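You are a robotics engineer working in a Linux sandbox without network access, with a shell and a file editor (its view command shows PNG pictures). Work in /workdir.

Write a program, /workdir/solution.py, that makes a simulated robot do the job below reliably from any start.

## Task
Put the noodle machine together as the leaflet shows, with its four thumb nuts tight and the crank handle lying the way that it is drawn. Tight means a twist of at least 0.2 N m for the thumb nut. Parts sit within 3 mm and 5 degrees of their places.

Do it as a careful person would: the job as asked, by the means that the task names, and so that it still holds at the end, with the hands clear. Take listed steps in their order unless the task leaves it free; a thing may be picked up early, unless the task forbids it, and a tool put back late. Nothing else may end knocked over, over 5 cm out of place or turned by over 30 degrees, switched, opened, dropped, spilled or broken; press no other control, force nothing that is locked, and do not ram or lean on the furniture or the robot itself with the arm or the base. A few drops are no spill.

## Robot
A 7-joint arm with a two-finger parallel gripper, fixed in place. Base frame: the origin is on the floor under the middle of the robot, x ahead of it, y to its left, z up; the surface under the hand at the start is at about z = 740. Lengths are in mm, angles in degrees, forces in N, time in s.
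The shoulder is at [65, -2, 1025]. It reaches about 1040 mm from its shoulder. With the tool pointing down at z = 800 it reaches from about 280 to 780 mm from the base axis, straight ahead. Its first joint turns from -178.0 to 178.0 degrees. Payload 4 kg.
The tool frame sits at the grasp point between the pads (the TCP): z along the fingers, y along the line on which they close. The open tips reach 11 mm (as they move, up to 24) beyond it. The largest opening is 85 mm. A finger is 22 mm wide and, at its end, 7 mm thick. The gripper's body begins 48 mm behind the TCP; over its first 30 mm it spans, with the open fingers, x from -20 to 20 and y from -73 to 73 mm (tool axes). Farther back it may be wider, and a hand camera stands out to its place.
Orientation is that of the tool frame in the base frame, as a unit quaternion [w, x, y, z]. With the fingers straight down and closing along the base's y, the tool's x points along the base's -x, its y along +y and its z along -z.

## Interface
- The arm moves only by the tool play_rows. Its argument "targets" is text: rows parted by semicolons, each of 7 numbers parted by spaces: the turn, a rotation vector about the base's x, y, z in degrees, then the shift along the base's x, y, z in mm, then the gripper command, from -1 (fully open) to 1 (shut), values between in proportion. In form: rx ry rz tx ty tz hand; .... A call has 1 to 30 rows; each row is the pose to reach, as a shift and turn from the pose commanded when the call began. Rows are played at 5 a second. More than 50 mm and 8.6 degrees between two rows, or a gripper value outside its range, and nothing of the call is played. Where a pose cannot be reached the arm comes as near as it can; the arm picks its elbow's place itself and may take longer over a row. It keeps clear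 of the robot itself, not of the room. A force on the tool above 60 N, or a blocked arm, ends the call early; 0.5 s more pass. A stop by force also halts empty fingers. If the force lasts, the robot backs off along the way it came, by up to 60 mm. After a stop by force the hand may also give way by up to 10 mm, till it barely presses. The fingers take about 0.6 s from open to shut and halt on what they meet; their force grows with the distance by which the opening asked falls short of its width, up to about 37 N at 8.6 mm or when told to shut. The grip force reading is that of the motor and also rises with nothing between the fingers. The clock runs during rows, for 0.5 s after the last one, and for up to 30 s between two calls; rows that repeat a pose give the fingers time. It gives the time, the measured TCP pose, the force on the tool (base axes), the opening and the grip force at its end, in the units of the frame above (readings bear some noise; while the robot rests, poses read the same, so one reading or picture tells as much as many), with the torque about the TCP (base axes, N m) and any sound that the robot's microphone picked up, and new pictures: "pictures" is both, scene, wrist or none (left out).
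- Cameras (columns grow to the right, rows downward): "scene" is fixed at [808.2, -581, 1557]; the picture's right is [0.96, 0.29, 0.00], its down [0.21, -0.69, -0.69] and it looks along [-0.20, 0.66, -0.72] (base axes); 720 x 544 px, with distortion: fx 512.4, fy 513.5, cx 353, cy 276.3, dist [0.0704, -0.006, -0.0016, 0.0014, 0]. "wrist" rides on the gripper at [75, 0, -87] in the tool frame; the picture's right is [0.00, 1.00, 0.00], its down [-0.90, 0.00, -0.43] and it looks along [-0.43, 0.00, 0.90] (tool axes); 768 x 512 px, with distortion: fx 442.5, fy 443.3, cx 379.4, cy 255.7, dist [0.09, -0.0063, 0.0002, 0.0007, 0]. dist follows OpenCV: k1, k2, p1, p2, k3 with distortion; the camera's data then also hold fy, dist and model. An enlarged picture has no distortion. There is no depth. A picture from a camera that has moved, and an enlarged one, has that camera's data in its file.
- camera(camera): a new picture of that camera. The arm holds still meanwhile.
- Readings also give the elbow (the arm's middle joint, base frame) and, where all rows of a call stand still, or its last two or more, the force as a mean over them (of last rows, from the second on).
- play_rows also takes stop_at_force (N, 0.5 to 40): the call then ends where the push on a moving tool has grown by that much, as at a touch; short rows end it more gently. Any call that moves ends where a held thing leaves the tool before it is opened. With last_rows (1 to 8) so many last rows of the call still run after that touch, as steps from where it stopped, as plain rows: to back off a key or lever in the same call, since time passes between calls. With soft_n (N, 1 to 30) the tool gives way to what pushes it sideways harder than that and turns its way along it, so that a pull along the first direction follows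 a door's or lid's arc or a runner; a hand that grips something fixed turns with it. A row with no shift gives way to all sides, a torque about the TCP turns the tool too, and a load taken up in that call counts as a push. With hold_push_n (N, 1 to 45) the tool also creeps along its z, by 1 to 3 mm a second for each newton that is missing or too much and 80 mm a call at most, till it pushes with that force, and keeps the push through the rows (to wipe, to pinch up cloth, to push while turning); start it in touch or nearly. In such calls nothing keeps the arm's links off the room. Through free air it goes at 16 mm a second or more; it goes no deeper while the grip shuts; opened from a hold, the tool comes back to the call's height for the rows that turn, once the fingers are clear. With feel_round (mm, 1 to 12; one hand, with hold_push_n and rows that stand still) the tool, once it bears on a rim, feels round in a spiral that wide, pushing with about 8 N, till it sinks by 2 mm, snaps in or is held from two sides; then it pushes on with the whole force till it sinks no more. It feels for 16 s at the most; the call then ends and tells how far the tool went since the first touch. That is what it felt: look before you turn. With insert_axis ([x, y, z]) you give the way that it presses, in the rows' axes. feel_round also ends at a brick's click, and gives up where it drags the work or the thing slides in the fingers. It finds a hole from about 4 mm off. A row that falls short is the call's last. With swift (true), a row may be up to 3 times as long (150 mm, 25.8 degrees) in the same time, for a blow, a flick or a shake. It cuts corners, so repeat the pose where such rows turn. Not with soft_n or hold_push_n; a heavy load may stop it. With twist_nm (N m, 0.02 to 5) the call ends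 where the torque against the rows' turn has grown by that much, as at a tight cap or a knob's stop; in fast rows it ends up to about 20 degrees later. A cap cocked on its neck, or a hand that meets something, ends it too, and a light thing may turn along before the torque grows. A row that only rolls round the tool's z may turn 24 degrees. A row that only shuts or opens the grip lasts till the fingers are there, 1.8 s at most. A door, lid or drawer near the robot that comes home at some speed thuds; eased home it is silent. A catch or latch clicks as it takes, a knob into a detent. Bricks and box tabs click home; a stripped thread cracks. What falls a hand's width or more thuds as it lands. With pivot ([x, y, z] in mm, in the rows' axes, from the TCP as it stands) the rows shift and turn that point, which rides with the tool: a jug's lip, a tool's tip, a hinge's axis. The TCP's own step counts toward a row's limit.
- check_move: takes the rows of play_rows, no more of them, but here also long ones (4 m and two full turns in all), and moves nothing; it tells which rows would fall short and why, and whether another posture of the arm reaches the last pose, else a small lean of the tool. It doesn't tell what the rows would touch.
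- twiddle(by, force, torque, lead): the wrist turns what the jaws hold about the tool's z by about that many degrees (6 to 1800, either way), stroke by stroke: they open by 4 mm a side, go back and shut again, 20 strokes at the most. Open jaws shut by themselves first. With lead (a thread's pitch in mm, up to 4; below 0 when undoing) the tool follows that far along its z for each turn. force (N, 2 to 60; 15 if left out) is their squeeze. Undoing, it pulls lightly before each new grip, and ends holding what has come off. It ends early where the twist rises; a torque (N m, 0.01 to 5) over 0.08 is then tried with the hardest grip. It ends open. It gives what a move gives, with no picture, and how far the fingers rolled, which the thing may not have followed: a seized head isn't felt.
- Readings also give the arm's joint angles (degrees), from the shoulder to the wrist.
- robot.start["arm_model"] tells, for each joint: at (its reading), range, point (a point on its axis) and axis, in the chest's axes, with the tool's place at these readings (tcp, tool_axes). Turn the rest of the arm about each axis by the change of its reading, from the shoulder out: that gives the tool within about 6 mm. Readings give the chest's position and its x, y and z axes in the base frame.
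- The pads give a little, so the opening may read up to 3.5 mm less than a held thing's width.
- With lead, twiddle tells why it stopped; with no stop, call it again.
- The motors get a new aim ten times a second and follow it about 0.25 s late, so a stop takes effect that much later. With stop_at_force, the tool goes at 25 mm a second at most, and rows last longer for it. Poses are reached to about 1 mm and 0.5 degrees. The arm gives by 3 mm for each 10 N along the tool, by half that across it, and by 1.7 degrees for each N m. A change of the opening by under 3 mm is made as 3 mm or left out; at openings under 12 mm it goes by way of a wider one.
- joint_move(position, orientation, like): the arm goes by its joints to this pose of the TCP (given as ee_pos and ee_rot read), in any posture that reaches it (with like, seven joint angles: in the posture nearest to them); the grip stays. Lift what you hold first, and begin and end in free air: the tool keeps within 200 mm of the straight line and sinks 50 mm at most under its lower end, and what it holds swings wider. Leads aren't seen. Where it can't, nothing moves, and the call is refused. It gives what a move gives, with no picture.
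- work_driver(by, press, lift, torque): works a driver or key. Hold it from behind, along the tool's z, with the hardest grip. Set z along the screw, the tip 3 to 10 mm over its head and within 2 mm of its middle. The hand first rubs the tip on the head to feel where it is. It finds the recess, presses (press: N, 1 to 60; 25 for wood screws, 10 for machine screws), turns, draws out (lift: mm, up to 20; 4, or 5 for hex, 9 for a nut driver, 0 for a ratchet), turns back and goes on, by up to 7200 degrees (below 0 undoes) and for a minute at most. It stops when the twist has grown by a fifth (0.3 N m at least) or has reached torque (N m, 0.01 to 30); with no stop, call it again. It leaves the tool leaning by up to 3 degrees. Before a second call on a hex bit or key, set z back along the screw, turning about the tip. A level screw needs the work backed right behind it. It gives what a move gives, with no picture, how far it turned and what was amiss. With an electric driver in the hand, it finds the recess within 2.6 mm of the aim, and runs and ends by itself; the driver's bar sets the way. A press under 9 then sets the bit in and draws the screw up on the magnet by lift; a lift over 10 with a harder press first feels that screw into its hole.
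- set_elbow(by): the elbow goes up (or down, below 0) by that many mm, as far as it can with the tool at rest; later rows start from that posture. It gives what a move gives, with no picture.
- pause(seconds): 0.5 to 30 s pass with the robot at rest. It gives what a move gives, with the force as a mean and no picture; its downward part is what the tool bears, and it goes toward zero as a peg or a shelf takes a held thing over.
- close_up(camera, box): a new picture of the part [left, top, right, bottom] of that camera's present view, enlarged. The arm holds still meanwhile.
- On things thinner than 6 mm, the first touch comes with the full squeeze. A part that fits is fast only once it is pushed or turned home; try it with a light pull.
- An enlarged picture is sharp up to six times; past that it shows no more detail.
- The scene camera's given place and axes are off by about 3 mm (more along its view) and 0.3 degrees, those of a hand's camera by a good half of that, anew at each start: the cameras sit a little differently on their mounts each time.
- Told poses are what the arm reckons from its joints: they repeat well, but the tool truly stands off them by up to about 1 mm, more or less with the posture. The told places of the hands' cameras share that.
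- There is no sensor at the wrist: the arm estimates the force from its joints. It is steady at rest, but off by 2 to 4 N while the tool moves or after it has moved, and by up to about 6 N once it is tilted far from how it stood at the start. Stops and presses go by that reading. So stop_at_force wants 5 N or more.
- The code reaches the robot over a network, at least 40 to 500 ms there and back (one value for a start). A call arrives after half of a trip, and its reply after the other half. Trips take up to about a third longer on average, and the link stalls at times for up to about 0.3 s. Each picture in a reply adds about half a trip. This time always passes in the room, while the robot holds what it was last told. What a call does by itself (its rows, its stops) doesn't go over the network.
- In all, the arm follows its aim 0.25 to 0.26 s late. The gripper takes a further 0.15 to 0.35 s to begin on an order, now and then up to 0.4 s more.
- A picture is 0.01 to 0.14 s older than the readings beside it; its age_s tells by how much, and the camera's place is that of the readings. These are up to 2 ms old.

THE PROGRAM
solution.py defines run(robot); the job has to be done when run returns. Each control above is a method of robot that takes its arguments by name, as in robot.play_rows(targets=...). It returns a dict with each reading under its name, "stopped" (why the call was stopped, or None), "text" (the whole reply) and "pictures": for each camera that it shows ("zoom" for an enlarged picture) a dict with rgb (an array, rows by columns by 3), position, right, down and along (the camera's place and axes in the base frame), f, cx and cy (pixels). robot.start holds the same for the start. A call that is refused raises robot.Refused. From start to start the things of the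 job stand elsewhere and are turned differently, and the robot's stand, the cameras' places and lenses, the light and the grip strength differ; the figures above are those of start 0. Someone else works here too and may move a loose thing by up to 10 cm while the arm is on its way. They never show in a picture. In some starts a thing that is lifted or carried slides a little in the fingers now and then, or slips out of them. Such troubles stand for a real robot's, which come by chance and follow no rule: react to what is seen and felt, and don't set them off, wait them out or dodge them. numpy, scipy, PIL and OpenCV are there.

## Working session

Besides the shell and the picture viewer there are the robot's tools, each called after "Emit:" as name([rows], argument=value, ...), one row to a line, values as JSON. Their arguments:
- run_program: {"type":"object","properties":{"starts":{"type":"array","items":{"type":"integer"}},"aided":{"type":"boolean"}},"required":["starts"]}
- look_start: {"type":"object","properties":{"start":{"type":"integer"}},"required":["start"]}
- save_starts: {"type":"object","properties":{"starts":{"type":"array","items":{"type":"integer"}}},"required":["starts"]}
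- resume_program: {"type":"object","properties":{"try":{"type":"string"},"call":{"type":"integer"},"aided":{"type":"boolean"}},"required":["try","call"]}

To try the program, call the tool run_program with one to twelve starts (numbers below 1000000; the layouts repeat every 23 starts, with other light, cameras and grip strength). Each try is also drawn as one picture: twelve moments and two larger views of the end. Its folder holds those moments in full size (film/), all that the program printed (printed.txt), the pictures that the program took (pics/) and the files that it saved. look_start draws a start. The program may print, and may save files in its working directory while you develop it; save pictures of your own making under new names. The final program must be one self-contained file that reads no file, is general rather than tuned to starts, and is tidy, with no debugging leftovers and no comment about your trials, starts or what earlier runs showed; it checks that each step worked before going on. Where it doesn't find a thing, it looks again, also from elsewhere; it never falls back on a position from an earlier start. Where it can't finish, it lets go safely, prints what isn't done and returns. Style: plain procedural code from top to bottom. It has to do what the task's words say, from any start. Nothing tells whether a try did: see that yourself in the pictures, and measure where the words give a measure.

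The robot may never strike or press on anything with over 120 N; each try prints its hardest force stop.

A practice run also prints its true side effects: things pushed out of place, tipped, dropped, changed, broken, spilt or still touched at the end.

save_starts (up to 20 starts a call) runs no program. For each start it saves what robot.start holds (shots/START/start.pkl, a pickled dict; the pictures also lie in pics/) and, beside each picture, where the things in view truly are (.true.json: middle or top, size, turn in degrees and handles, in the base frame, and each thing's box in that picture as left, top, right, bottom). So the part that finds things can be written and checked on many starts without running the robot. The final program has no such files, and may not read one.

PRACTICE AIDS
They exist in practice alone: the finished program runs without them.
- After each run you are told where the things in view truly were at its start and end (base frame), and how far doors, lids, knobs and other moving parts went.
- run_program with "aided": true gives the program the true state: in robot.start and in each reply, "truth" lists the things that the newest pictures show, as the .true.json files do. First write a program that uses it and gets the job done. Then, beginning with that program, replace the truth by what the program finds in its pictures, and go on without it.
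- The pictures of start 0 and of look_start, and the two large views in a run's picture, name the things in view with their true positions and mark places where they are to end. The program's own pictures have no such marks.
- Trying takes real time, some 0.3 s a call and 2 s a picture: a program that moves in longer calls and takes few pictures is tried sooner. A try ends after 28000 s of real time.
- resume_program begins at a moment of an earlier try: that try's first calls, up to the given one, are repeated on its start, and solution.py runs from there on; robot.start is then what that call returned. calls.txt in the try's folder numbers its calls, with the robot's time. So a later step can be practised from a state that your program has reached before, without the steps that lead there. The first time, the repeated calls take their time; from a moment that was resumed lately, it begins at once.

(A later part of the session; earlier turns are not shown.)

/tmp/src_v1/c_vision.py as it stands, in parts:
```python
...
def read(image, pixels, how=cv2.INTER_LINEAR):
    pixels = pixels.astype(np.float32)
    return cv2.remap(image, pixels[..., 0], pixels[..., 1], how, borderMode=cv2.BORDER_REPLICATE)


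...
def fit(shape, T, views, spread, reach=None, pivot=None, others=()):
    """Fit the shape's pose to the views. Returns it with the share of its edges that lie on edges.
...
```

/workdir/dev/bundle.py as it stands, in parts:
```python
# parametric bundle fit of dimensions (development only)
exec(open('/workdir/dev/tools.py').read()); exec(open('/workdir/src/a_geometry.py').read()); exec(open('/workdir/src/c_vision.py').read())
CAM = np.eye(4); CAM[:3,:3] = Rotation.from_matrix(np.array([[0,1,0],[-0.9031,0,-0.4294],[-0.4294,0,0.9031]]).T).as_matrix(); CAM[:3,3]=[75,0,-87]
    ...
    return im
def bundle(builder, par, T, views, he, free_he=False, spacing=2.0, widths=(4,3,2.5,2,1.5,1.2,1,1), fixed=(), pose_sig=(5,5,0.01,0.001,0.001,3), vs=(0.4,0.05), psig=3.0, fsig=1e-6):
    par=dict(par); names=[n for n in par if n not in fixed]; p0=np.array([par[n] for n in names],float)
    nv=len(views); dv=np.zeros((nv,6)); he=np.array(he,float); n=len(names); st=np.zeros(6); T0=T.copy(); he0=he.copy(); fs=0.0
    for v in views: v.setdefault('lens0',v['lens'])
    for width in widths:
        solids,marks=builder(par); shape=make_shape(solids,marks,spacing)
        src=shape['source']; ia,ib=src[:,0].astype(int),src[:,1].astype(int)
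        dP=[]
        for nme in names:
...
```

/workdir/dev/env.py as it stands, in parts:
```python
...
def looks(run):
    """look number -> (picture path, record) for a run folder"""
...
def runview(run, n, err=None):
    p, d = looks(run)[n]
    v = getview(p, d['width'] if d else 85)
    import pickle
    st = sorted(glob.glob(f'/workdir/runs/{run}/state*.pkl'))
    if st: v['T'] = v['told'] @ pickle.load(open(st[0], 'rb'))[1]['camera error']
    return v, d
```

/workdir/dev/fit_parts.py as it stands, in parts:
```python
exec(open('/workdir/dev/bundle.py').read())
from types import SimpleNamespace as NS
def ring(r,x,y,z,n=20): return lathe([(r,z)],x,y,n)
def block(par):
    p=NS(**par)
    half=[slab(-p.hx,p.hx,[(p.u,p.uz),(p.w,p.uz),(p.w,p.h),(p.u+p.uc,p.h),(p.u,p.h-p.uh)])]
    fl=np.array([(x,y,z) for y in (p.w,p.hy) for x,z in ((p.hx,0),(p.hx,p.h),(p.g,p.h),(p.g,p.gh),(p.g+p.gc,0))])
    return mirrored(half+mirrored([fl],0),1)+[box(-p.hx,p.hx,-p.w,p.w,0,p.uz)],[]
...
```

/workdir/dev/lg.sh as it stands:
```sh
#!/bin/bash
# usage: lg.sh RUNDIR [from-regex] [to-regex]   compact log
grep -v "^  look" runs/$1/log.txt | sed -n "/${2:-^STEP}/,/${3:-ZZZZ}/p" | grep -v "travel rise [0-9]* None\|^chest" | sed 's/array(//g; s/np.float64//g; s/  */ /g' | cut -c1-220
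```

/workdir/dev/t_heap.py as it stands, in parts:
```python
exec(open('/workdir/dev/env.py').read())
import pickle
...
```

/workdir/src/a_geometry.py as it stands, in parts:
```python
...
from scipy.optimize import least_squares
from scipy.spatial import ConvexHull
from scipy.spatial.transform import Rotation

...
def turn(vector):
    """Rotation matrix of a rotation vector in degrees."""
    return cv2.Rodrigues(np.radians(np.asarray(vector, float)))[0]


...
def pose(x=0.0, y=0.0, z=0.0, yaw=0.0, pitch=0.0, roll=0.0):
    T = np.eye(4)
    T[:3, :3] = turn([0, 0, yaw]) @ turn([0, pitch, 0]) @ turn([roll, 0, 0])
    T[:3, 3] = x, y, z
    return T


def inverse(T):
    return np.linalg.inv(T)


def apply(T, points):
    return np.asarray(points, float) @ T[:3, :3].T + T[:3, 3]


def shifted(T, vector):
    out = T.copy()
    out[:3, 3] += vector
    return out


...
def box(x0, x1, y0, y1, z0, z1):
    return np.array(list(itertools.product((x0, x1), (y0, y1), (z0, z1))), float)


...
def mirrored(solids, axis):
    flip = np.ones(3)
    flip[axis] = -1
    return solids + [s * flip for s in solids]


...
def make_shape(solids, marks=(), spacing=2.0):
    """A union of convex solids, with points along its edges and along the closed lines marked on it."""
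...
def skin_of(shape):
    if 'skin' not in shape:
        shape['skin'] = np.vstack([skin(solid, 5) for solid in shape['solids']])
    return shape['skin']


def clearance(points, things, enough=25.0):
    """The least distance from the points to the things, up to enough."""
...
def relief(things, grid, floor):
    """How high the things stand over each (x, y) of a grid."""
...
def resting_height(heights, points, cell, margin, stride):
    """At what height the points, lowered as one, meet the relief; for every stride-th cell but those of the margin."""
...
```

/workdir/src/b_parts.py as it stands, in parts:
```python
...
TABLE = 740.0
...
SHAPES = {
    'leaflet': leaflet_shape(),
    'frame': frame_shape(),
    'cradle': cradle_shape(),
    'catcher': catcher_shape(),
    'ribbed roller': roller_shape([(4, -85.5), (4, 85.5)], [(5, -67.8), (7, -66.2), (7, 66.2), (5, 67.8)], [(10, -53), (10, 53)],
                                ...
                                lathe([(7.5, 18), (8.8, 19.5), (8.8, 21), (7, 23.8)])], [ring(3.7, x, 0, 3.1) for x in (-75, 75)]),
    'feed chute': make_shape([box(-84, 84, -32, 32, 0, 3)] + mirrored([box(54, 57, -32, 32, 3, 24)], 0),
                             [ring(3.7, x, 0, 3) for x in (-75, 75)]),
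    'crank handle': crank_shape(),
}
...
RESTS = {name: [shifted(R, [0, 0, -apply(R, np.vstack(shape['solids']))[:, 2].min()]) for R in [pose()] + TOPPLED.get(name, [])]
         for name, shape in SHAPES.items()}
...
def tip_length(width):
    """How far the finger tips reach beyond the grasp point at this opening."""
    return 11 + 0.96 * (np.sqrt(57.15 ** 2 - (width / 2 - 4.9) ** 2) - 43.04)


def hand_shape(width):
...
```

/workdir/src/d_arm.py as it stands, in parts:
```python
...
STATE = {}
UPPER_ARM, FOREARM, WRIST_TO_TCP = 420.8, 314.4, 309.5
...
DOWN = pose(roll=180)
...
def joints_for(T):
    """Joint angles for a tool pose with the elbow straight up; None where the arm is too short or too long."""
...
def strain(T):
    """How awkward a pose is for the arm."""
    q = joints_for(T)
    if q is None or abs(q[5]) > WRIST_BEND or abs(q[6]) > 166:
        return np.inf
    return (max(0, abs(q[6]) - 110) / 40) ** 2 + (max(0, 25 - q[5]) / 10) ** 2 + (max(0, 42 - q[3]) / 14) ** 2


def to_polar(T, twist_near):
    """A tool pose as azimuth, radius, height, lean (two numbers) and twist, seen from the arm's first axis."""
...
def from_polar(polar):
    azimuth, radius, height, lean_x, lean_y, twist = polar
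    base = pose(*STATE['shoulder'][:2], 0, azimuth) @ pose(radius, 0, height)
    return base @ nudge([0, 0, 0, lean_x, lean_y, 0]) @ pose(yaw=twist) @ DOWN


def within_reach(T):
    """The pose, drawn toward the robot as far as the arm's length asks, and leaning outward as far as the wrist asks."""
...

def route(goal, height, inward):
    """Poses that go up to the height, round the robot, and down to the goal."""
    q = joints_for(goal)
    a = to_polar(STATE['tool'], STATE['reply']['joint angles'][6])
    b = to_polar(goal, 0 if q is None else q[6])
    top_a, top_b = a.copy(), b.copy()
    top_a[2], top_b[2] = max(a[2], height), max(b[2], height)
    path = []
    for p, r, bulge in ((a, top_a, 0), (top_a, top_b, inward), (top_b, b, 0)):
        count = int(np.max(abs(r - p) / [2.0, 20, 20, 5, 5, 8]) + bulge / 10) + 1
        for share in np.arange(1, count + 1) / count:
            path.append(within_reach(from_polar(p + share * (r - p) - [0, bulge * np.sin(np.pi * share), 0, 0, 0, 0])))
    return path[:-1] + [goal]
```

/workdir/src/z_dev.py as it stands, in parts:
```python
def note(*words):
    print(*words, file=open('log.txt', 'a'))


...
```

View /tmp/a.png

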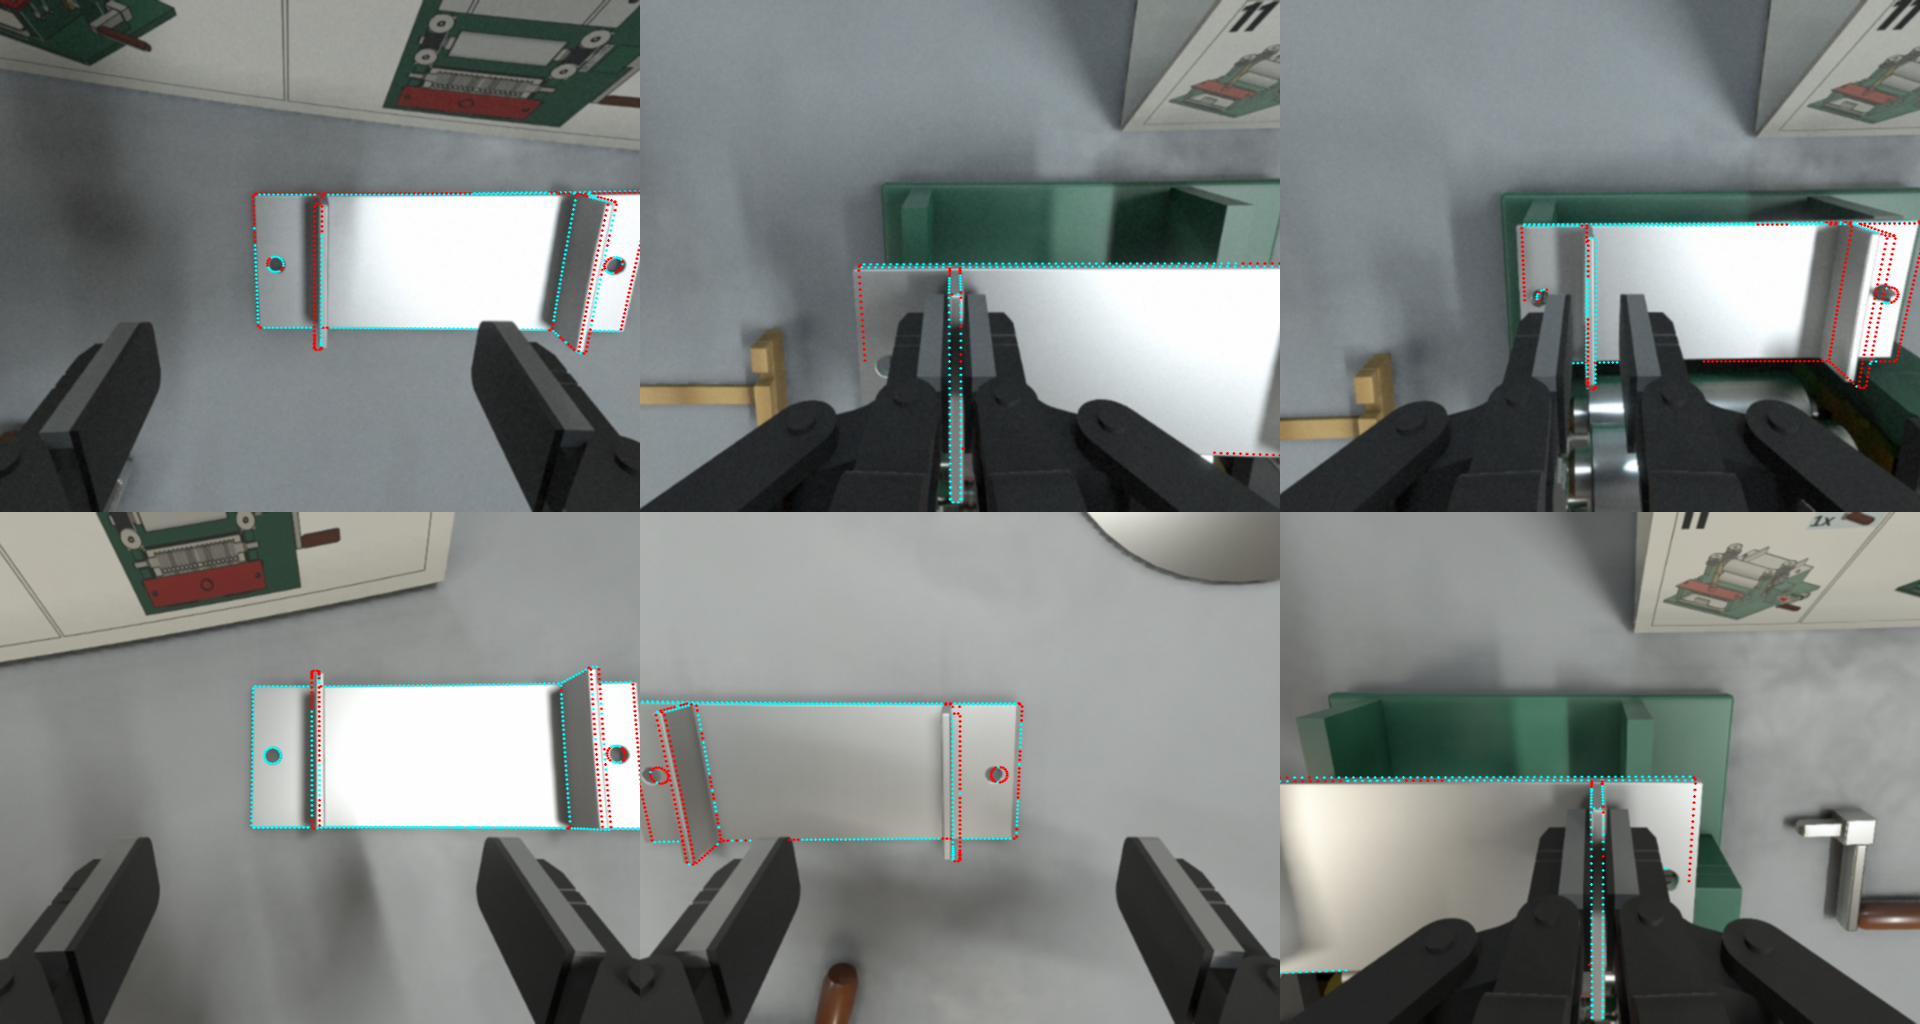

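```bash
cd /workdir && export OMP_NUM_THREADS=1 OPENBLAS_NUM_THREADS=1 && cat > /tmp/ch2.py <<'E'
exec(open('/workdir/dev/env.py').read())
src=open('/workdir/dev/bundle.py').read(); exec(src[src.index('def bundle'):])
src=open('/workdir/dev/fit_parts.py').read(); from types import SimpleNamespace as NS; exec(src[src.index('def block'):src.index('he6=')])
def go(fn,par,name,run,ns,fixed):
    vs=[runview(run,n) for n in ns]; T=[np.array(T) for nm,l,T in vs[0][1]['known'] if nm==name][0]
    views=[v for v,d in vs]
    for v in views: v['told']=v['T']
    T,q=fit(make_shape(*fn(par),1.5),T,views,[3,3,0.1,.01,.01,2],[4,4,0,0,0,1.5])
    bundle(fn,par,T,views,np.zeros(6),False,1.2,widths=(2,1.5,1.2,1,1,0.8),fixed=fixed,pose_sig=(3,3,0.3,0.01,0.01,2),vs=(0.3,0.03),psig=2.0)
P=dict(hx=84,hy=32,h=3,f0=52,f1=56,fh=24,r=3.7,x=75,y=0)
for run,ns in (('016_start3',[80]+list(range(1,10))),('016_start6',[79]+list(range(1,10))),('016_start6',[81])):
    go(chute,P,'feed chute',run,ns,('y','h','fh'))
P=dict(sl=25.5,tl=2.5,s=3.9,ts=2.5,hl=16.8,hw=8.75,a0=8.15,a1=14.85,ay=-72.5,az=6.4,r0=7,r=9,c=4,e=70,y=-65)
for run,ns in (('016_start3',[85]+list(range(1,10))),('016_start3',[87,86])):
    go(crank,P,'crank handle',run,ns,())
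for r in ('016_start3',):
    for n in (85,87,88,89,90):
        d=looks(r)[n][1]; print([x for x in d['truth'] if 'crank' in x['name']])
E
python3 /tmp/ch2.py; dev/lg.sh 016_start3 "^STEP feed" | tail -42
```

```text
hx=84.29, hy=31.69, f0=52.20, f1=55.58, r=3.66, x=75.18
pose [703.68 225.97 739.91] 141.54 he [-0.  0. -0. -0.  0.  0.] focal % -0.0 scores [0.7  0.   0.54 0.66 0.72 0.53 0.   0.61 0.57 0.  ] dv max [0.45 0.27 0.14 0.02 0.02 0.01]
hx=84.52, hy=31.76, f0=52.34, f1=55.76, r=3.76, x=75.43
pose [924.3   -3.83 740.2 ] 122.52 he [-0. -0. -0.  0. -0.  0.] focal % 0.0 scores [0.84 0.   0.   0.   0.67 0.6  0.   0.64 0.   0.  ] dv max [0.38 0.13 0.1  0.01 0.02 0.01]
hx=84.59, hy=31.90, f0=52.06, f1=55.54, r=3.66, x=75.47
pose [801.36  18.57 739.73] 60.0 he [-0.  0. -0.  0.  0.  0.] focal % -0.0 scores [0.62] dv max [0.   0.05 0.17 0.01 0.02 0.  ]
sl=24.66(+-0.3), tl=3.05(+-0.4), s=4.04, ts=2.56(+-0.4), hl=17.46, hw=8.46, a0=9.60, a1=14.97, ay=-72.47, az=6.80, r0=6.68, r=8.52, c=3.25(+-0.3), e=70.09, y=-64.75
pose [458.2  194.25 739.74] 117.95 he [ 0.  0.  0. -0.  0. -0.] focal % 0.0 scores [0.58 0.   0.51 0.47 0.   0.   0.   0.59 0.56 0.  ] dv max [0.24 0.08 0.04 0.01 0.02 0.  ]
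sl=25.20(+-0.3), tl=2.92(+-0.3), s=4.02, ts=2.55(+-0.5), hl=17.28, hw=8.90, a0=8.34, a1=14.50, ay=-72.45(+-0.4), az=5.11(+-0.8), r0=6.46(+-0.5), r=8.61, c=3.24(+-0.4), e=69.63(+-0.4), y=-65.43
pose [477.41 165.16 739.92] 165.6 he [ 0.  0.  0. -0.  0.  0.] focal % 0.0 scores [0.7  0.38] dv max [0.14 0.17 0.08 0.01 0.01 0.  ]
[{'name': 'crank handle', 'centre': [476.0, 229.0, 749.0], 'size': [94.0, 83.0, 18.0], 'yaw': 118.0, 'tilt': 0, 'foot_top_z': [740.0, 758.0]}]
[{'name': 'crank handle', 'centre': [464.0, 202.0, 749.0], 'size': [94.0, 83.0, 18.0], 'yaw': 166.0, 'tilt': 0, 'foot_top_z': [740.0, 758.0]}]
[{'name': 'crank handle', 'centre': [495.0, 280.0, 902.0], 'size': [94.0, 83.0, 18.0], 'yaw': -45.0, 'tilt': 0, 'foot_top_z': [892.0, 911.0]}]
[{'name': 'crank handle', 'centre': [494.0, 281.0, 798.0], 'size': [94.0, 83.0, 18.0], 'yaw': -45.0, 'tilt': 0, 'foot_top_z': [789.0, 807.0]}]
[{'name': 'crank handle', 'centre': [473.0, 302.0, 795.0], 'size': [94.0, 83.0, 18.0], 'yaw': -45.0, 'tilt': 4, 'foot_top_z': [783.0, 808.0]}]
 sight feed chute [ 0.6 0.6 -0.1 -0. 0. -0.1] 0.46
 down False [-0.1 0.1 0.1 -0.3 -0.3 -0.3]
 closed 4.0 24.7 [-0.1 0.1 0.8 -0.1 0.1 0.2] [1.4, 0.1, -0.9]
 lifted 4.0 [1.0, -0.1, -3.3] None
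 load [([-0.1, -0.2, -0.5, 0.7, -1. , 0.5]), 0.59), ([-0. , -0.2, -0.6, 0.8, -1. , 0.5]), 0.59)]
 along -0.0 aside 0.5 -> [-0.1 -0.2 -0.5 0.7 -1. 0.5]
 frame [-0.1 -0.06 -0.1 -0. 0. -0.06] 0.45
 load [([ 1.1, -0.7, -2.7, 1.8, -0.9, 0.8]), 0.58), ([ 2.4, -0.5, -5.9, 0.8, 2.5, 0.3]), 0.64)]
 along 1.8 aside 0.7 -> [ 0.6 -0.5 -1.9 1.8 -0.9 0.8]
 frame [ 2.7 0.02 1.97 -0. -0. -0.29] 0.45
 load [([ 1.2, -0.5, -2.8, 2.1, -0.7, 1. ]), 0.61), ([ 1.2, -0.5, -2.9, 2.2, -0.7, 1. ]), 0.62)]
 along 1.7 aside 0.6 -> [ 0.7 -0.3 -2.1 2.1 -0.7 1. ]
 frame [-0.07 0.03 0.39 -0. -0. -0. ] 0.45
 placed False [-1.1 -0.4 0.6] [-1.8, 2.8, 3.5]
 frame [-2.03 0.49 0.86 -0. -0. 0.2 ] 0.46
 check [-1.6 0.9 -3.8 0.6 -0.1 0.2] 0.51 height -2.0 0.4 528
STEP crank handle (128, 0, 49) staging True cost 0.7 lean 0 drop 0 opening 27 width 7.0 [458. 195. 740.] t=1787
 rival [-0.3 -0.5 0. -0. -0. 0.1] 0.44
 sight crank handle [-0.4 -0.4 -0. 0. -0. 0.2] 0.45
 down False [ 0.6 0.5 -0. 0.2 0.3 0.1]
 closed 7.9 27.6 [ 0.3 0.5 0.8 -0.2 0.3 0.2] [0.9, 0.6, 0.2]
 lifted 7.9 [0.8, 0.3, -2.8] None
 travel rise 0 stopped in row 7: the held thing left the tool; the commanded pose is now the measured one [23.7 62.4] [ 31. 38. 7. 101. -6. 41. 47.]
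 SLIPPED 0.0 7.9 [480. 207. 807.] 0]
stopped in row 7: the held thing left the tool; the commanded pose is now the measured one
TROUBLE the crank handle slipped out of the fingers t=1812
 find crank handle [(475, 166, 166, 0.33), (285, -128, -139, 0.26), (470, 149, 165, 0.22)]
STEP crank handle (128, 0, 49) staging False cost 1.5 lean 16 drop 0 opening 27 width 7.0 [475. 166. 740.] t=1817
 rival [-2. 0.8 -0.1 0. 0. -0.5] 0.52
 sight crank handle [-2. 0.8 -0.1 0. 0. -0.5] 0.52
 down False [ 0.6 -0.4 -0.9 -0. -0.1 -0.1]
 closed 7.9 27.7 [ 0.4 0.4 -0.8 0.1 -0.1 -0.1] [2.2, 1.4, 0.6]
 lifted 7.9 [0.2, 1.0, -2.5] None
 load [([ 0.3, -0.1, 1.4, -0.2, -0.2, 0.1]), 0.59), ([ 0.3, -0.1, 1.5, -0.2, -0.3, 0.1]), 0.59)]
 along -1.2 aside 1.0 -> [ 0.7 -0. 0.7 -0.2 -0.2 0.1]
 frame [-1. -0.48 -3.01 -0. 0. 0.31] 0.43
 load [([ 0.4, -0.1, 1.8, -0.3, -0.4, -0.1]), 0.58), ([ 0.4, -0.1, 1.9, -0.3, -0.4, -0.1]), 0.58)]
 along -1.5 aside 1.3 -> [ 0.8 -0. 1. -0.3 -0.4 -0.1]
 frame [ 0.04 -0.34 -0.37 -0. 0. 0.14] 0.39
 placed False [ 1. -0.1 -0.8] [4.5, -1.9, -1.2]
 frame [ 0.56 0.86 0.98 0. -0. -0.32] 0.48
 check [ 0.5 -0.2 -6. 1.2 0.2 -0.1] 0.66 height -6.4 0.52 232
```

```bash
cd /workdir && cp -r src /tmp/src_before5 && python3 - <<'E'
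import re
def sub(path, old, new, count=1):
    s = open(path).read(); assert s.count(old) >= 1, (path, old); open(path, 'w').write(s.replace(old, new, count))
sub('src/b_parts.py', "make_shape([box(-84, 84, -32, 32, 0, 3)] + mirrored([box(54, 57, -32, 32, 3, 24)], 0),",
    "make_shape([box(-84.2, 84.2, -31.8, 31.8, 0, 3)] + mirrored([box(52.2, 55.7, -31.8, 31.8, 3, 24)], 0),")
E
cat > src/e_plan.py <<'E'


# ---------------------------------------------------------------- choosing grasps and ways

THINGS = []
UPRIGHT = np.eye(4)
DROPS = (0, 3, 6, 10, 15)
ENTRY = {'catcher': 13, 'ribbed roller': 35, 'smooth roller': 24, 'clamp bar': 27, 'thumb nut': 17, 'finger guard': 17, 'feed chute': 17}
HALF_TURNS = [pose(), pose(yaw=180)]
ROLLS = [pose(roll=a) for a in (0, 15, -15, 30, -30, 38, -38, 45, -45)]
SYMMETRIES = {'catcher': [pose()], 'crank handle': [pose()], 'smooth roller': ROLLS[:5],
              'ribbed roller': [r @ h for r in ROLLS for h in HALF_TURNS],
              'thumb nut': [pose(yaw=a) for a in range(0, 360, 30)]}

# Where to take each part: x, y, the direction in which the jaws close, the width, heights for the finger tips, a cost.
HOLDS = {
    'catcher': [(0, -40.6, 90, 4.8, (17, 21), 0), (0, -40.6, 0, 39.4, (16, 20), 1.5)]
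    + [(x, y, 0, 2.5, (4,), 4) for x in (-65.65, 65.65) for y in (-20, 0, 20)]
    + [(x, 41.65, 90, 2.5, (4,), 3) for x in (-35, 0, 35)] + [(x, -41.65, 90, 2.5, (4,), 4) for x in (-45, 45)],
    'ribbed roller': [(0, 0, 90, 24.4, (-8, -5), 0)] + [(x, 0, 90, 24.4, (-8, -5), 4) for x in (-25, 25)],
    'smooth roller': [(4, 0, 90, 37.7, (-12, -8), 0)] + [(x, 0, 90, 37.7, (-12, -8), 4) for x in (-12, 20)],
    'bearing block': [(0, 0, 0, 21.6, (16, 22, 27, 30), 0), (0, 0, 90, 34, (16,), 1)],
    'clamp bar': [(0, 0, 0, 19.8, (1.5, 3.5), 0), (0, 0, 90, 71.8, (1.5, 3), 0.3)],
    'thumb nut': [(0, 0, a, 25.3, (4,), 0) for a in range(0, 180, 30)],
    'finger guard': [(0, 0, a, 17.6, (6,), 0.2 * (a != 90)) for a in range(0, 180, 15)],
    'feed chute': [(x, y, 0, 4, (5,), abs(y) / 15) for x in (-54, 54) for y in (-15, 0, 15)]
    + [(x, 0, 90, 64, (1.5,), 1) for x in (-54, 54)],
    'crank handle': [(11.7, y, 0, 7.9, (2,), abs(y + 36) / 10) for y in (-36, -28, -42)] + [(42, -65.5, 90, 18, (2,), 3)],
}
# How to take a toppled part from any side: the direction in which the jaws close, the width, its half sizes across that.
TIPPING_HOLDS = {'thumb nut': [(90, 25.3, 12.55, 7.45)], 'clamp bar': [(90, 71.8, 9.9, 4.95)],
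                 'bearing block': [(0, 21.6, 17, 19.5), (90, 34, 10.8, 19.5)]}


def add_thing(name, T=None, on=None):
    """List a thing. Until it has a pose it is lost; what sits in the cradle or the frame goes where that goes.

    A part that has fallen may lie in any way. If it lies askew on other things, it keeps the views that show it so.
    """
    THINGS.append({'name': name, 'shape': SHAPES[name], 'T': T, 'on': on, 'lost': T is None, 'fallen': False, 'askew': []})
    return THINGS[-1]


def move_thing(thing, T):
    for other in THINGS:
        if other['on'] is thing:
            other.update(T=T @ inverse(thing['T']) @ other['T'], lost=False)
    thing.update(T=T, lost=False)


def lose(thing):
    thing['on'] = None
    for other in THINGS:
        other['lost'] |= other is thing or other['on'] is thing


def named(name):
    return [thing for thing in THINGS if thing['name'] == name]


def obstacles(*left_out):
    left_out += (STATE['held'],)
    return [(t['shape'], t['T']) for t in THINGS if not t['lost'] and not any(t is other for other in left_out)]


def middle_of(name, T):
    return apply(T, SHAPES[name]['middle'])


def inside_work_area(places):
    """How far the places lie inside the outline round the job's things, where the table is known to be free."""
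    return -(places[..., :2] @ STATE['work area'][:, :2].T + STATE['work area'][:, 2]).max(-1)


def tidied(name, T):
    """Among the like poses of a symmetric part, the one for which its grasps are listed."""
    if 'roller' in name:
        return T @ pose(roll=np.degrees(np.arctan2(-T[2, 1], T[2, 2])))
    if name == 'thumb nut' and T[2, 2] < 0.99:
        down = np.r_[T[:2, 3] / 30000, -1] @ T[:3, :3]
        return T @ pose(yaw=np.degrees(np.arctan2(down[1], down[0])))
    if name == 'clamp bar' and T[2, 2] < -0.3:
        return T @ pose(z=SHAPES[name]['high'][2], pitch=180)
    return T


def grasps_of(thing):
    """The tool's poses in the part's axes, leaning about the line on which the jaws close."""
    name, grasps = thing['name'], []
    for x, y, closing, width, floors, cost in HOLDS[name]:
        for flip, lean, (rank, floor) in itertools.product((0, 180), (0, 8, 16, 24, 32, 40, 47), enumerate(floors)):
            sine = np.sin(np.radians(lean))
            G = pose(x, y, floor, closing - 90 + flip) @ pose(8 * sine, 0, 11 * sine, pitch=-lean) @ DOWN @ pose(z=-tip_length(width))
            grasps.append({'G': G, 'width': width, 'cost': cost + 0.4 * rank + (lean / 30) ** 2,
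                           'direct': cost < 3 and not (name == 'thumb nut' and lean) or 'roller' in name})
    for closing, width, *half in TIPPING_HOLDS.get(name, []) if thing['T'][2, 2] < 0.97 else []:
        for flip, side, lean in itertools.product((0, 180), (0, 90, 180, 270), (0, 20, 37, 45, 53, 70)):
            back = turn([0, side + lean, 0])[::2, 2].round(6)
            x, z = np.sign(back) * np.maximum(1.5 + 11 * abs(back[::-1]) - half, -8 * abs(back))
            G = pose(0, 0, half[1], closing - 90 + flip) @ pose(x, 0, z, pitch=side + lean) @ DOWN @ pose(z=-tip_length(width))
            grasps.append({'G': G, 'width': width, 'cost': 1 + 0.5 * (lean in (20, 70)), 'direct': False})
    return grasps


def clears_table(T, width):
    points = hand_shape(width)['skin']
    return (apply(T, points)[:, 2] > TABLE + np.where(points[:, 2] < -45, 6, 0.7)).all()


def room(T, width, things, way=(0, 0, 1)):
    """The hand's least distance from the things as it comes along the way to this pose."""
    points, least = apply(T, hand_shape(width)['skin']), 5.0
    for distance in (0, 8, 20, 40, 70):
        least = clearance(points + distance * np.array(way), things, least)
        if least < 0.7:
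            return 0.0
    return least


def crowding(gap):
    return (max(0.0, 4 - gap) / 1.6) ** 2 if gap > 0 else np.inf


def look_pose(T):
    return T @ pose(z=-70)


def rate_pick(thing, grasp):
    """The cost of taking the thing with this grasp, and how far to open for it."""
    T, width, others = thing['T'] @ grasp['G'], grasp['width'], obstacles(thing)
    if not clears_table(T, width) or strain(look_pose(T)) == np.inf:
        return np.inf, None
    best = 0.0, None
    for margin in (10, 7, 5, 3.5):
        opening = float(np.clip(width + 2 * margin, 14, 85))
        if min(margin, 5) > best[0]:
            best = max(best, (min(margin, room(T, opening, others + [(thing['shape'], thing['T'])])), opening), key=lambda b: b[0])
    if best[0] and clearance(apply(look_pose(T), hand_shape(85)['skin']), others) < 8:
        return np.inf, None
    return crowding(best[0]), best[1]


def release_width(width):
    return float(np.clip(width + 5, 14, 85))


def way_out(T):
    """The steepest way up that runs along the pads."""
    way = np.array([0, 0, 1.0]) - T[2, 1] * T[:3, 1]
    return way / np.linalg.norm(way)


def rate_place(thing, T, width, drops):
    """The cost of letting go with the tool at T, and how far above it the hand has to stay."""
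    best = np.inf, None
    for drop in drops:
        if drop / 3 < best[0] and clears_table(shifted(T, [0, 0, drop]), width):
            ways = [(0, 0, 1)] + [way_out(T) * 0.3] * bool(abs(T[2, 1]) > 0.1)
            cost = drop / 3 + crowding(min(room(shifted(T, [0, 0, drop]), release_width(width), obstacles(thing), way) for way in ways))
            best = min(best, (cost, drop), key=lambda b: b[0])
    return best


def arrival_strain(T, entry):
    first = strain(T)
    return first if first == np.inf else max(first, strain(shifted(T, entry)))


def plan_move(thing, goals, staging, limit):
    """The cheapest grasp with which the thing can be taken and brought to one of the goals (pose, cost, entry)."""
    options = []
    for grasp in grasps_of(thing):
        T = thing['T'] @ grasp['G']
        cost = grasp['cost'] + strain(T) if (staging or grasp['direct']) and clears_table(T, grasp['width']) else np.inf
        if cost < limit:
            options += [(cost + extra + arrival_strain(goal @ grasp['G'], entry), grasp, goal) for goal, extra, entry in goals]
    best = None
    for cost, grasp, goal in sorted(options, key=lambda option: option[0]):
        if cost >= limit:
            break
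        if 'opening' not in grasp:
            grasp['crowding'], grasp['opening'] = rate_pick(thing, grasp)
        if cost + grasp['crowding'] < limit:
            more, drop = rate_place(thing, goal @ grasp['G'], grasp['width'], DROPS[:1] if staging else DROPS)
            if cost + grasp['crowding'] + more < limit:
                limit = cost + grasp['crowding'] + more
                best = dict(grasp, goal=goal, drop=drop, total=limit, staging=staging)
    return best


def entry_of(name, place):
    """From where, in the frame's axes, a part goes straight to its place: there it still hangs free of the machine."""
    return np.array([31.0, 0, 0] if name == 'crank handle' else [0, 0, ENTRY.get(name, 116 - place[2])], float)


def goals_for(name, place):
    """The poses in which a part sits rightly at its place. A nut may be set on slightly askew where the arm is short."""
    F = named('frame')[0]['T']
    T, entry = F @ pose(*place), F[:3, :3] @ entry_of(name, place)
    goals = [(T @ S, (abs(S[2, 1]) * 1.5) ** 2, entry) for S in SYMMETRIES.get(name, HALF_TURNS)]
    if name == 'thumb nut':
        outward = pose(*T[:3, 3], to_polar(T, 0)[0])
        goals += [(outward @ pose(pitch=-lean) @ inverse(outward) @ G, 2 * lean, entry) for G, _, _ in goals for lean in (1.5, 3)]
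    return goals


def free_spots(thing, rest):
    """For each heading, the poses (with a cost) in which the part would lie free among the job's things."""
    free = np.ones((600, 600), np.uint8)
    for shape, T in obstacles(thing):
        cv2.fillConvexPoly(free, cv2.convexHull(np.rint(apply(T, np.vstack(shape['solids']))[:, :2] / 4 + 300).astype(np.int32)), 0)
    gaps = 4 * cv2.distanceTransform(free, cv2.DIST_L2, 3)
    grid = 4.0 * np.dstack(np.meshgrid(*[np.arange(-300, 300)] * 2))
    inside = inside_work_area(grid)
    rows, columns = 4 * np.array(np.nonzero(((inside > 0) & (abs(np.linalg.norm(grid - STATE['shoulder'][:2], axis=2) - 600) < 270))[::4, ::4]))
    places = np.c_[grid[rows, columns], np.full(len(rows), TABLE)]
    distant = np.linalg.norm(places - thing['T'][:3, 3], axis=1) / 400 + (np.maximum(50 - inside[rows, columns], 0) / 30) ** 2
    spots = []
    for yaw in range(0, 360, 20):
        T = pose(yaw=yaw) @ rest
        T[:2, 3] -= middle_of(thing['name'], T)[:2]
        cells = np.unique(np.rint(apply(T, skin_of(thing['shape']))[:, :2] / 4).astype(int), axis=0)
        gap = gaps[rows[:, None] + cells[:, 1], columns[:, None] + cells[:, 0]].min(1)
        support = (inside[rows[:, None] + cells[:, 1], columns[:, None] + cells[:, 0]] > 0).mean(1)
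        costs = (np.maximum(50 - gap, 0) / 22) ** 2 + 12 * (1 - support) + distant
        spots.append([(shifted(T, places[i]), costs[i]) for i in np.argsort(costs)[:400:2] if gap[i] >= 8 and support[i] > 0.75])
    return spots


def spots_toward(thing, rest, goals, staging, limit):
    """Free spots, listed as goals, from which the part could go on to one of the given goals."""
    usable = []
    for grasp in grasps_of(thing) if goals else []:
        lying = shifted(rest, [0, 0, TABLE]) @ grasp['G']
        if (staging or grasp['direct']) and lying[2, 2] < -0.5 and clears_table(lying, grasp['width']):
            options = [(grasp['cost'] + extra + arrival_strain(goal @ grasp['G'], entry), goal) for goal, extra, entry in goals]
            options = [option for option in sorted(options, key=lambda option: option[0])[:3] if option[0] < limit]
            usable += [(cost + rate_place(thing, goal @ grasp['G'], grasp['width'], DROPS[:1] if staging else DROPS)[0], grasp['G'])
                       for cost, goal in options[:3 if staging else 1]]
    usable = sorted((u for u in usable if u[0] < limit), key=lambda u: u[0])[:8]
    spots = []
    for same_heading in free_spots(thing, rest) if usable else []:
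        rated = [(T, extra + min(cost + strain(T @ G) for cost, G in usable), [0, 0, 20]) for T, extra in same_heading]
        spots += [spot for spot in sorted(rated, key=lambda spot: spot[1])[:12:3] if spot[1] < limit]
    return spots


def plan_staging(thing, goals, limit):
    """A move to a free spot from which the part can go on to the goals; a toppled part is tipped up by quarter turns."""
    rests, staging = RESTS[thing['name']], False
    sides = [rest @ S for rest in rests if abs(rest[2, 2]) < 0.5 for S in HALF_TURNS]
    for lying in [rests[:1]] + [sides, [rest for rest in rests if rest[2, 2] < -0.5]] * bool(thing['T'][2, 2] < 0.97):
        spots = [spot for rest in lying for spot in spots_toward(thing, rest, goals, staging, limit)]
        for _ in range(6):
            plan = plan_move(thing, spots, True, limit + 10)
            if plan is None:
                break
            was, thing['T'] = thing['T'], plan['goal']
            onward = plan_move(thing, goals, staging, limit)
            thing['T'] = was
            if onward:
                return plan
            spots = [spot for spot in spots if spot[0] is not plan['goal']]
        goals, staging, limit = spots, True, limit + 10
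    return None


def choose_move(things, goals):
    """Which of the things to take, and how: straight to a goal where that goes well, else by way of a free spot."""
    ready = [thing for thing in things if not thing['askew'] or 'roller' in thing['name']]
    plan, thing = min([(plan_move(thing, goals, False, 16.0), thing) for thing in ready] + [(None, None)],
                      key=lambda p: p[0]['total'] if p[0] else np.inf)
    if plan is None or plan['total'] > 9:
        for other in things:
            staged = plan_staging(other, goals, plan['total'] - 4 if plan else 16.0)
            if staged:
                return other, staged
    return thing, plan


def carried_points():
    points, held = hand_shape(STATE['width'])['skin'][::5], STATE['held']
    return points if held is None else np.vstack([points, apply(STATE['in hand'], skin_of(held['shape'])[::2])])


def cheapest_walk(costs, heights, start, end):
    """The cheapest walk through a grid of (stage of turning, row, column), in which the turning only goes on."""
    index, links = np.arange(costs.size).reshape(costs.shape), []
    for step in itertools.product((0, 1), (-1, 0, 1), (-1, 0, 1)):
        here, there = (tuple(slice(max(0, -sign * s), n - max(0, sign * s)) for s, n in zip(step, costs.shape)) for sign in (1, -1))
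        length = np.linalg.norm(np.multiply(step, (10, 15, 15))) + abs(heights[here] - heights[there])
        links.append([(length * (costs[here] + costs[there])).ravel(), index[here].ravel(), index[there].ravel()])
    prices, origins, ends = (np.concatenate(column) for column in zip(*links))
    before = dijkstra(csr_matrix((prices, (origins, ends)), (costs.size,) * 2), indices=index[start], return_predecessors=True)[1]
    walk = [index[end]]
    while walk[-1] != index[start]:
        walk.append(before[walk[-1]])
    return np.unravel_index(walk[::-1], costs.shape)


def low_route(goal):
    """Poses that bring the load over the goal close above the table, round other things rather than over them.

    A roller is drawn straight up out of its place and goes across at one height.
    """
    start, (a, b), points = STATE['tool'], polar_ends(goal), carried_points()
    load = apply(STATE['in hand'], skin_of(STATE['held']['shape']))
    grid = np.dstack(np.meshgrid(*[5.0 * np.arange(-150, 151)] * 2)) + (start[:2, 3] + goal[:2, 3]) / 2
    ground = np.maximum(relief(obstacles(), grid, TABLE), np.where(inside_work_area(grid) < -45, TABLE + 60, 0))
    ground = cv2.dilate(ground.astype(np.float32), cv2.getStructuringElement(cv2.MORPH_ELLIPSE, (7, 7)))
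    places, heights, costs = grid[60:-60:3, 60:-60:3], [], []
    shares = np.linspace(0, 1, 2 + int(max(abs(b[0] + b[5] - a[0] - a[5]), np.linalg.norm(b[3:5] - a[3:5])) / 9))
    for polar in a + shares[:, None] * (b - a):
        R = from_polar(polar)[:3, :3]
        heights.append(resting_height(ground, points @ R.T, 5.0, 60, 3) + 12)
        wrist = np.dstack([places, heights[-1]]) - WRIST_TO_TCP * R[:, 2] - STATE['shoulder']
        twist = polar[0] + polar[5] - np.degrees(np.arctan2(wrist[..., 1], wrist[..., 0]))
        awkward = np.maximum(abs(np.linalg.norm(wrist, axis=2) - 520) - 195, 0) + np.maximum(abs(twist) - 155, 0)
        fall = heights[-1] + (load @ R[2]).min() - TABLE
        astray = np.maximum(25 - inside_work_area(places + R[:2] @ load.mean(0)), 0)
        costs.append(1 + 3 * awkward + (astray / 15) ** 2 + (fall / 30) ** 2 * ('roller' not in STATE['held']['name']))
    first, last = (np.rint((T[1::-1, 3] - places[0, 0, ::-1]) / 15).clip(0, len(places) - 1).astype(int) for T in (start, goal))
    walk = cheapest_walk(np.array(costs), np.array(heights), (0, *first), (len(shares) - 1, *last))
    track = np.c_[places[walk[1:]], shares[walk[0]]]
    track[0, :2], track[-1, :2] = start[:2, 3], goal[:2, 3]
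    track[1:-1] = (track[:-2] + track[1:-1] + track[2:]) / 3
    z = np.array(heights)[walk]
    z[0], z[-1] = max(z[0], start[2, 3]), max(z[-1], goal[2, 3])
    apart = np.maximum(abs(np.arange(len(z))[:, None] - np.arange(len(z))) - 1, 0)
    z = (z - 25 * apart * ('roller' not in STATE['held']['name'])).max(1)
    for rise in (0, 15, 40, 80):
        path = [within_reach(pose(x, y, height + rise) @ pose(*-T[:3, 3]) @ T)
                for (x, y, share), height in zip(track, z) for T in [from_polar(a + share * (b - a))]]
        if all(clearance(apply(T, points), obstacles(), 5) >= 5 and apply(T, points)[:, 2].min() > TABLE + 5 for T in path):
            break
    note('  low route: %d steps, rise %d, heights' % (len(z), rise), np.round(z[::3] - TABLE).astype(int).tolist())
    return path
E
python3 - <<'E'
def sub(path, old, new, count=1):
    s = open(path).read(); assert s.count(old) >= 1, (path, old); open(path, 'w').write(s.replace(old, new, count))
sub('/workdir/src/a_geometry.py', "from scipy.spatial import ConvexHull\n", "from scipy.sparse import csr_matrix\nfrom scipy.sparse.csgraph import dijkstra\nfrom scipy.spatial import ConvexHull\n")
sub('/workdir/src/d_arm.py', '''def route(goal, height, inward):
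    """Poses that go up to the height, round the robot, and down to the goal."""
    q = joints_for(goal)
    a = to_polar(STATE['tool'], STATE['reply']['joint angles'][6])
    b = to_polar(goal, 0 if q is None else q[6])
''', '''def polar_ends(goal):
    """The tool's pose and the goal, each with the twist that the last joint has there."""
    q = joints_for(within_reach(goal))
    return to_polar(STATE['tool'], STATE['reply']['joint angles'][6]), to_polar(goal, 0 if q is None else q[6])


def route(goal, height, inward):
    """Poses that go up to the height, round the robot, and down to the goal."""
    a, b = polar_ends(goal)
''')
E
```

```text
(no output)
```

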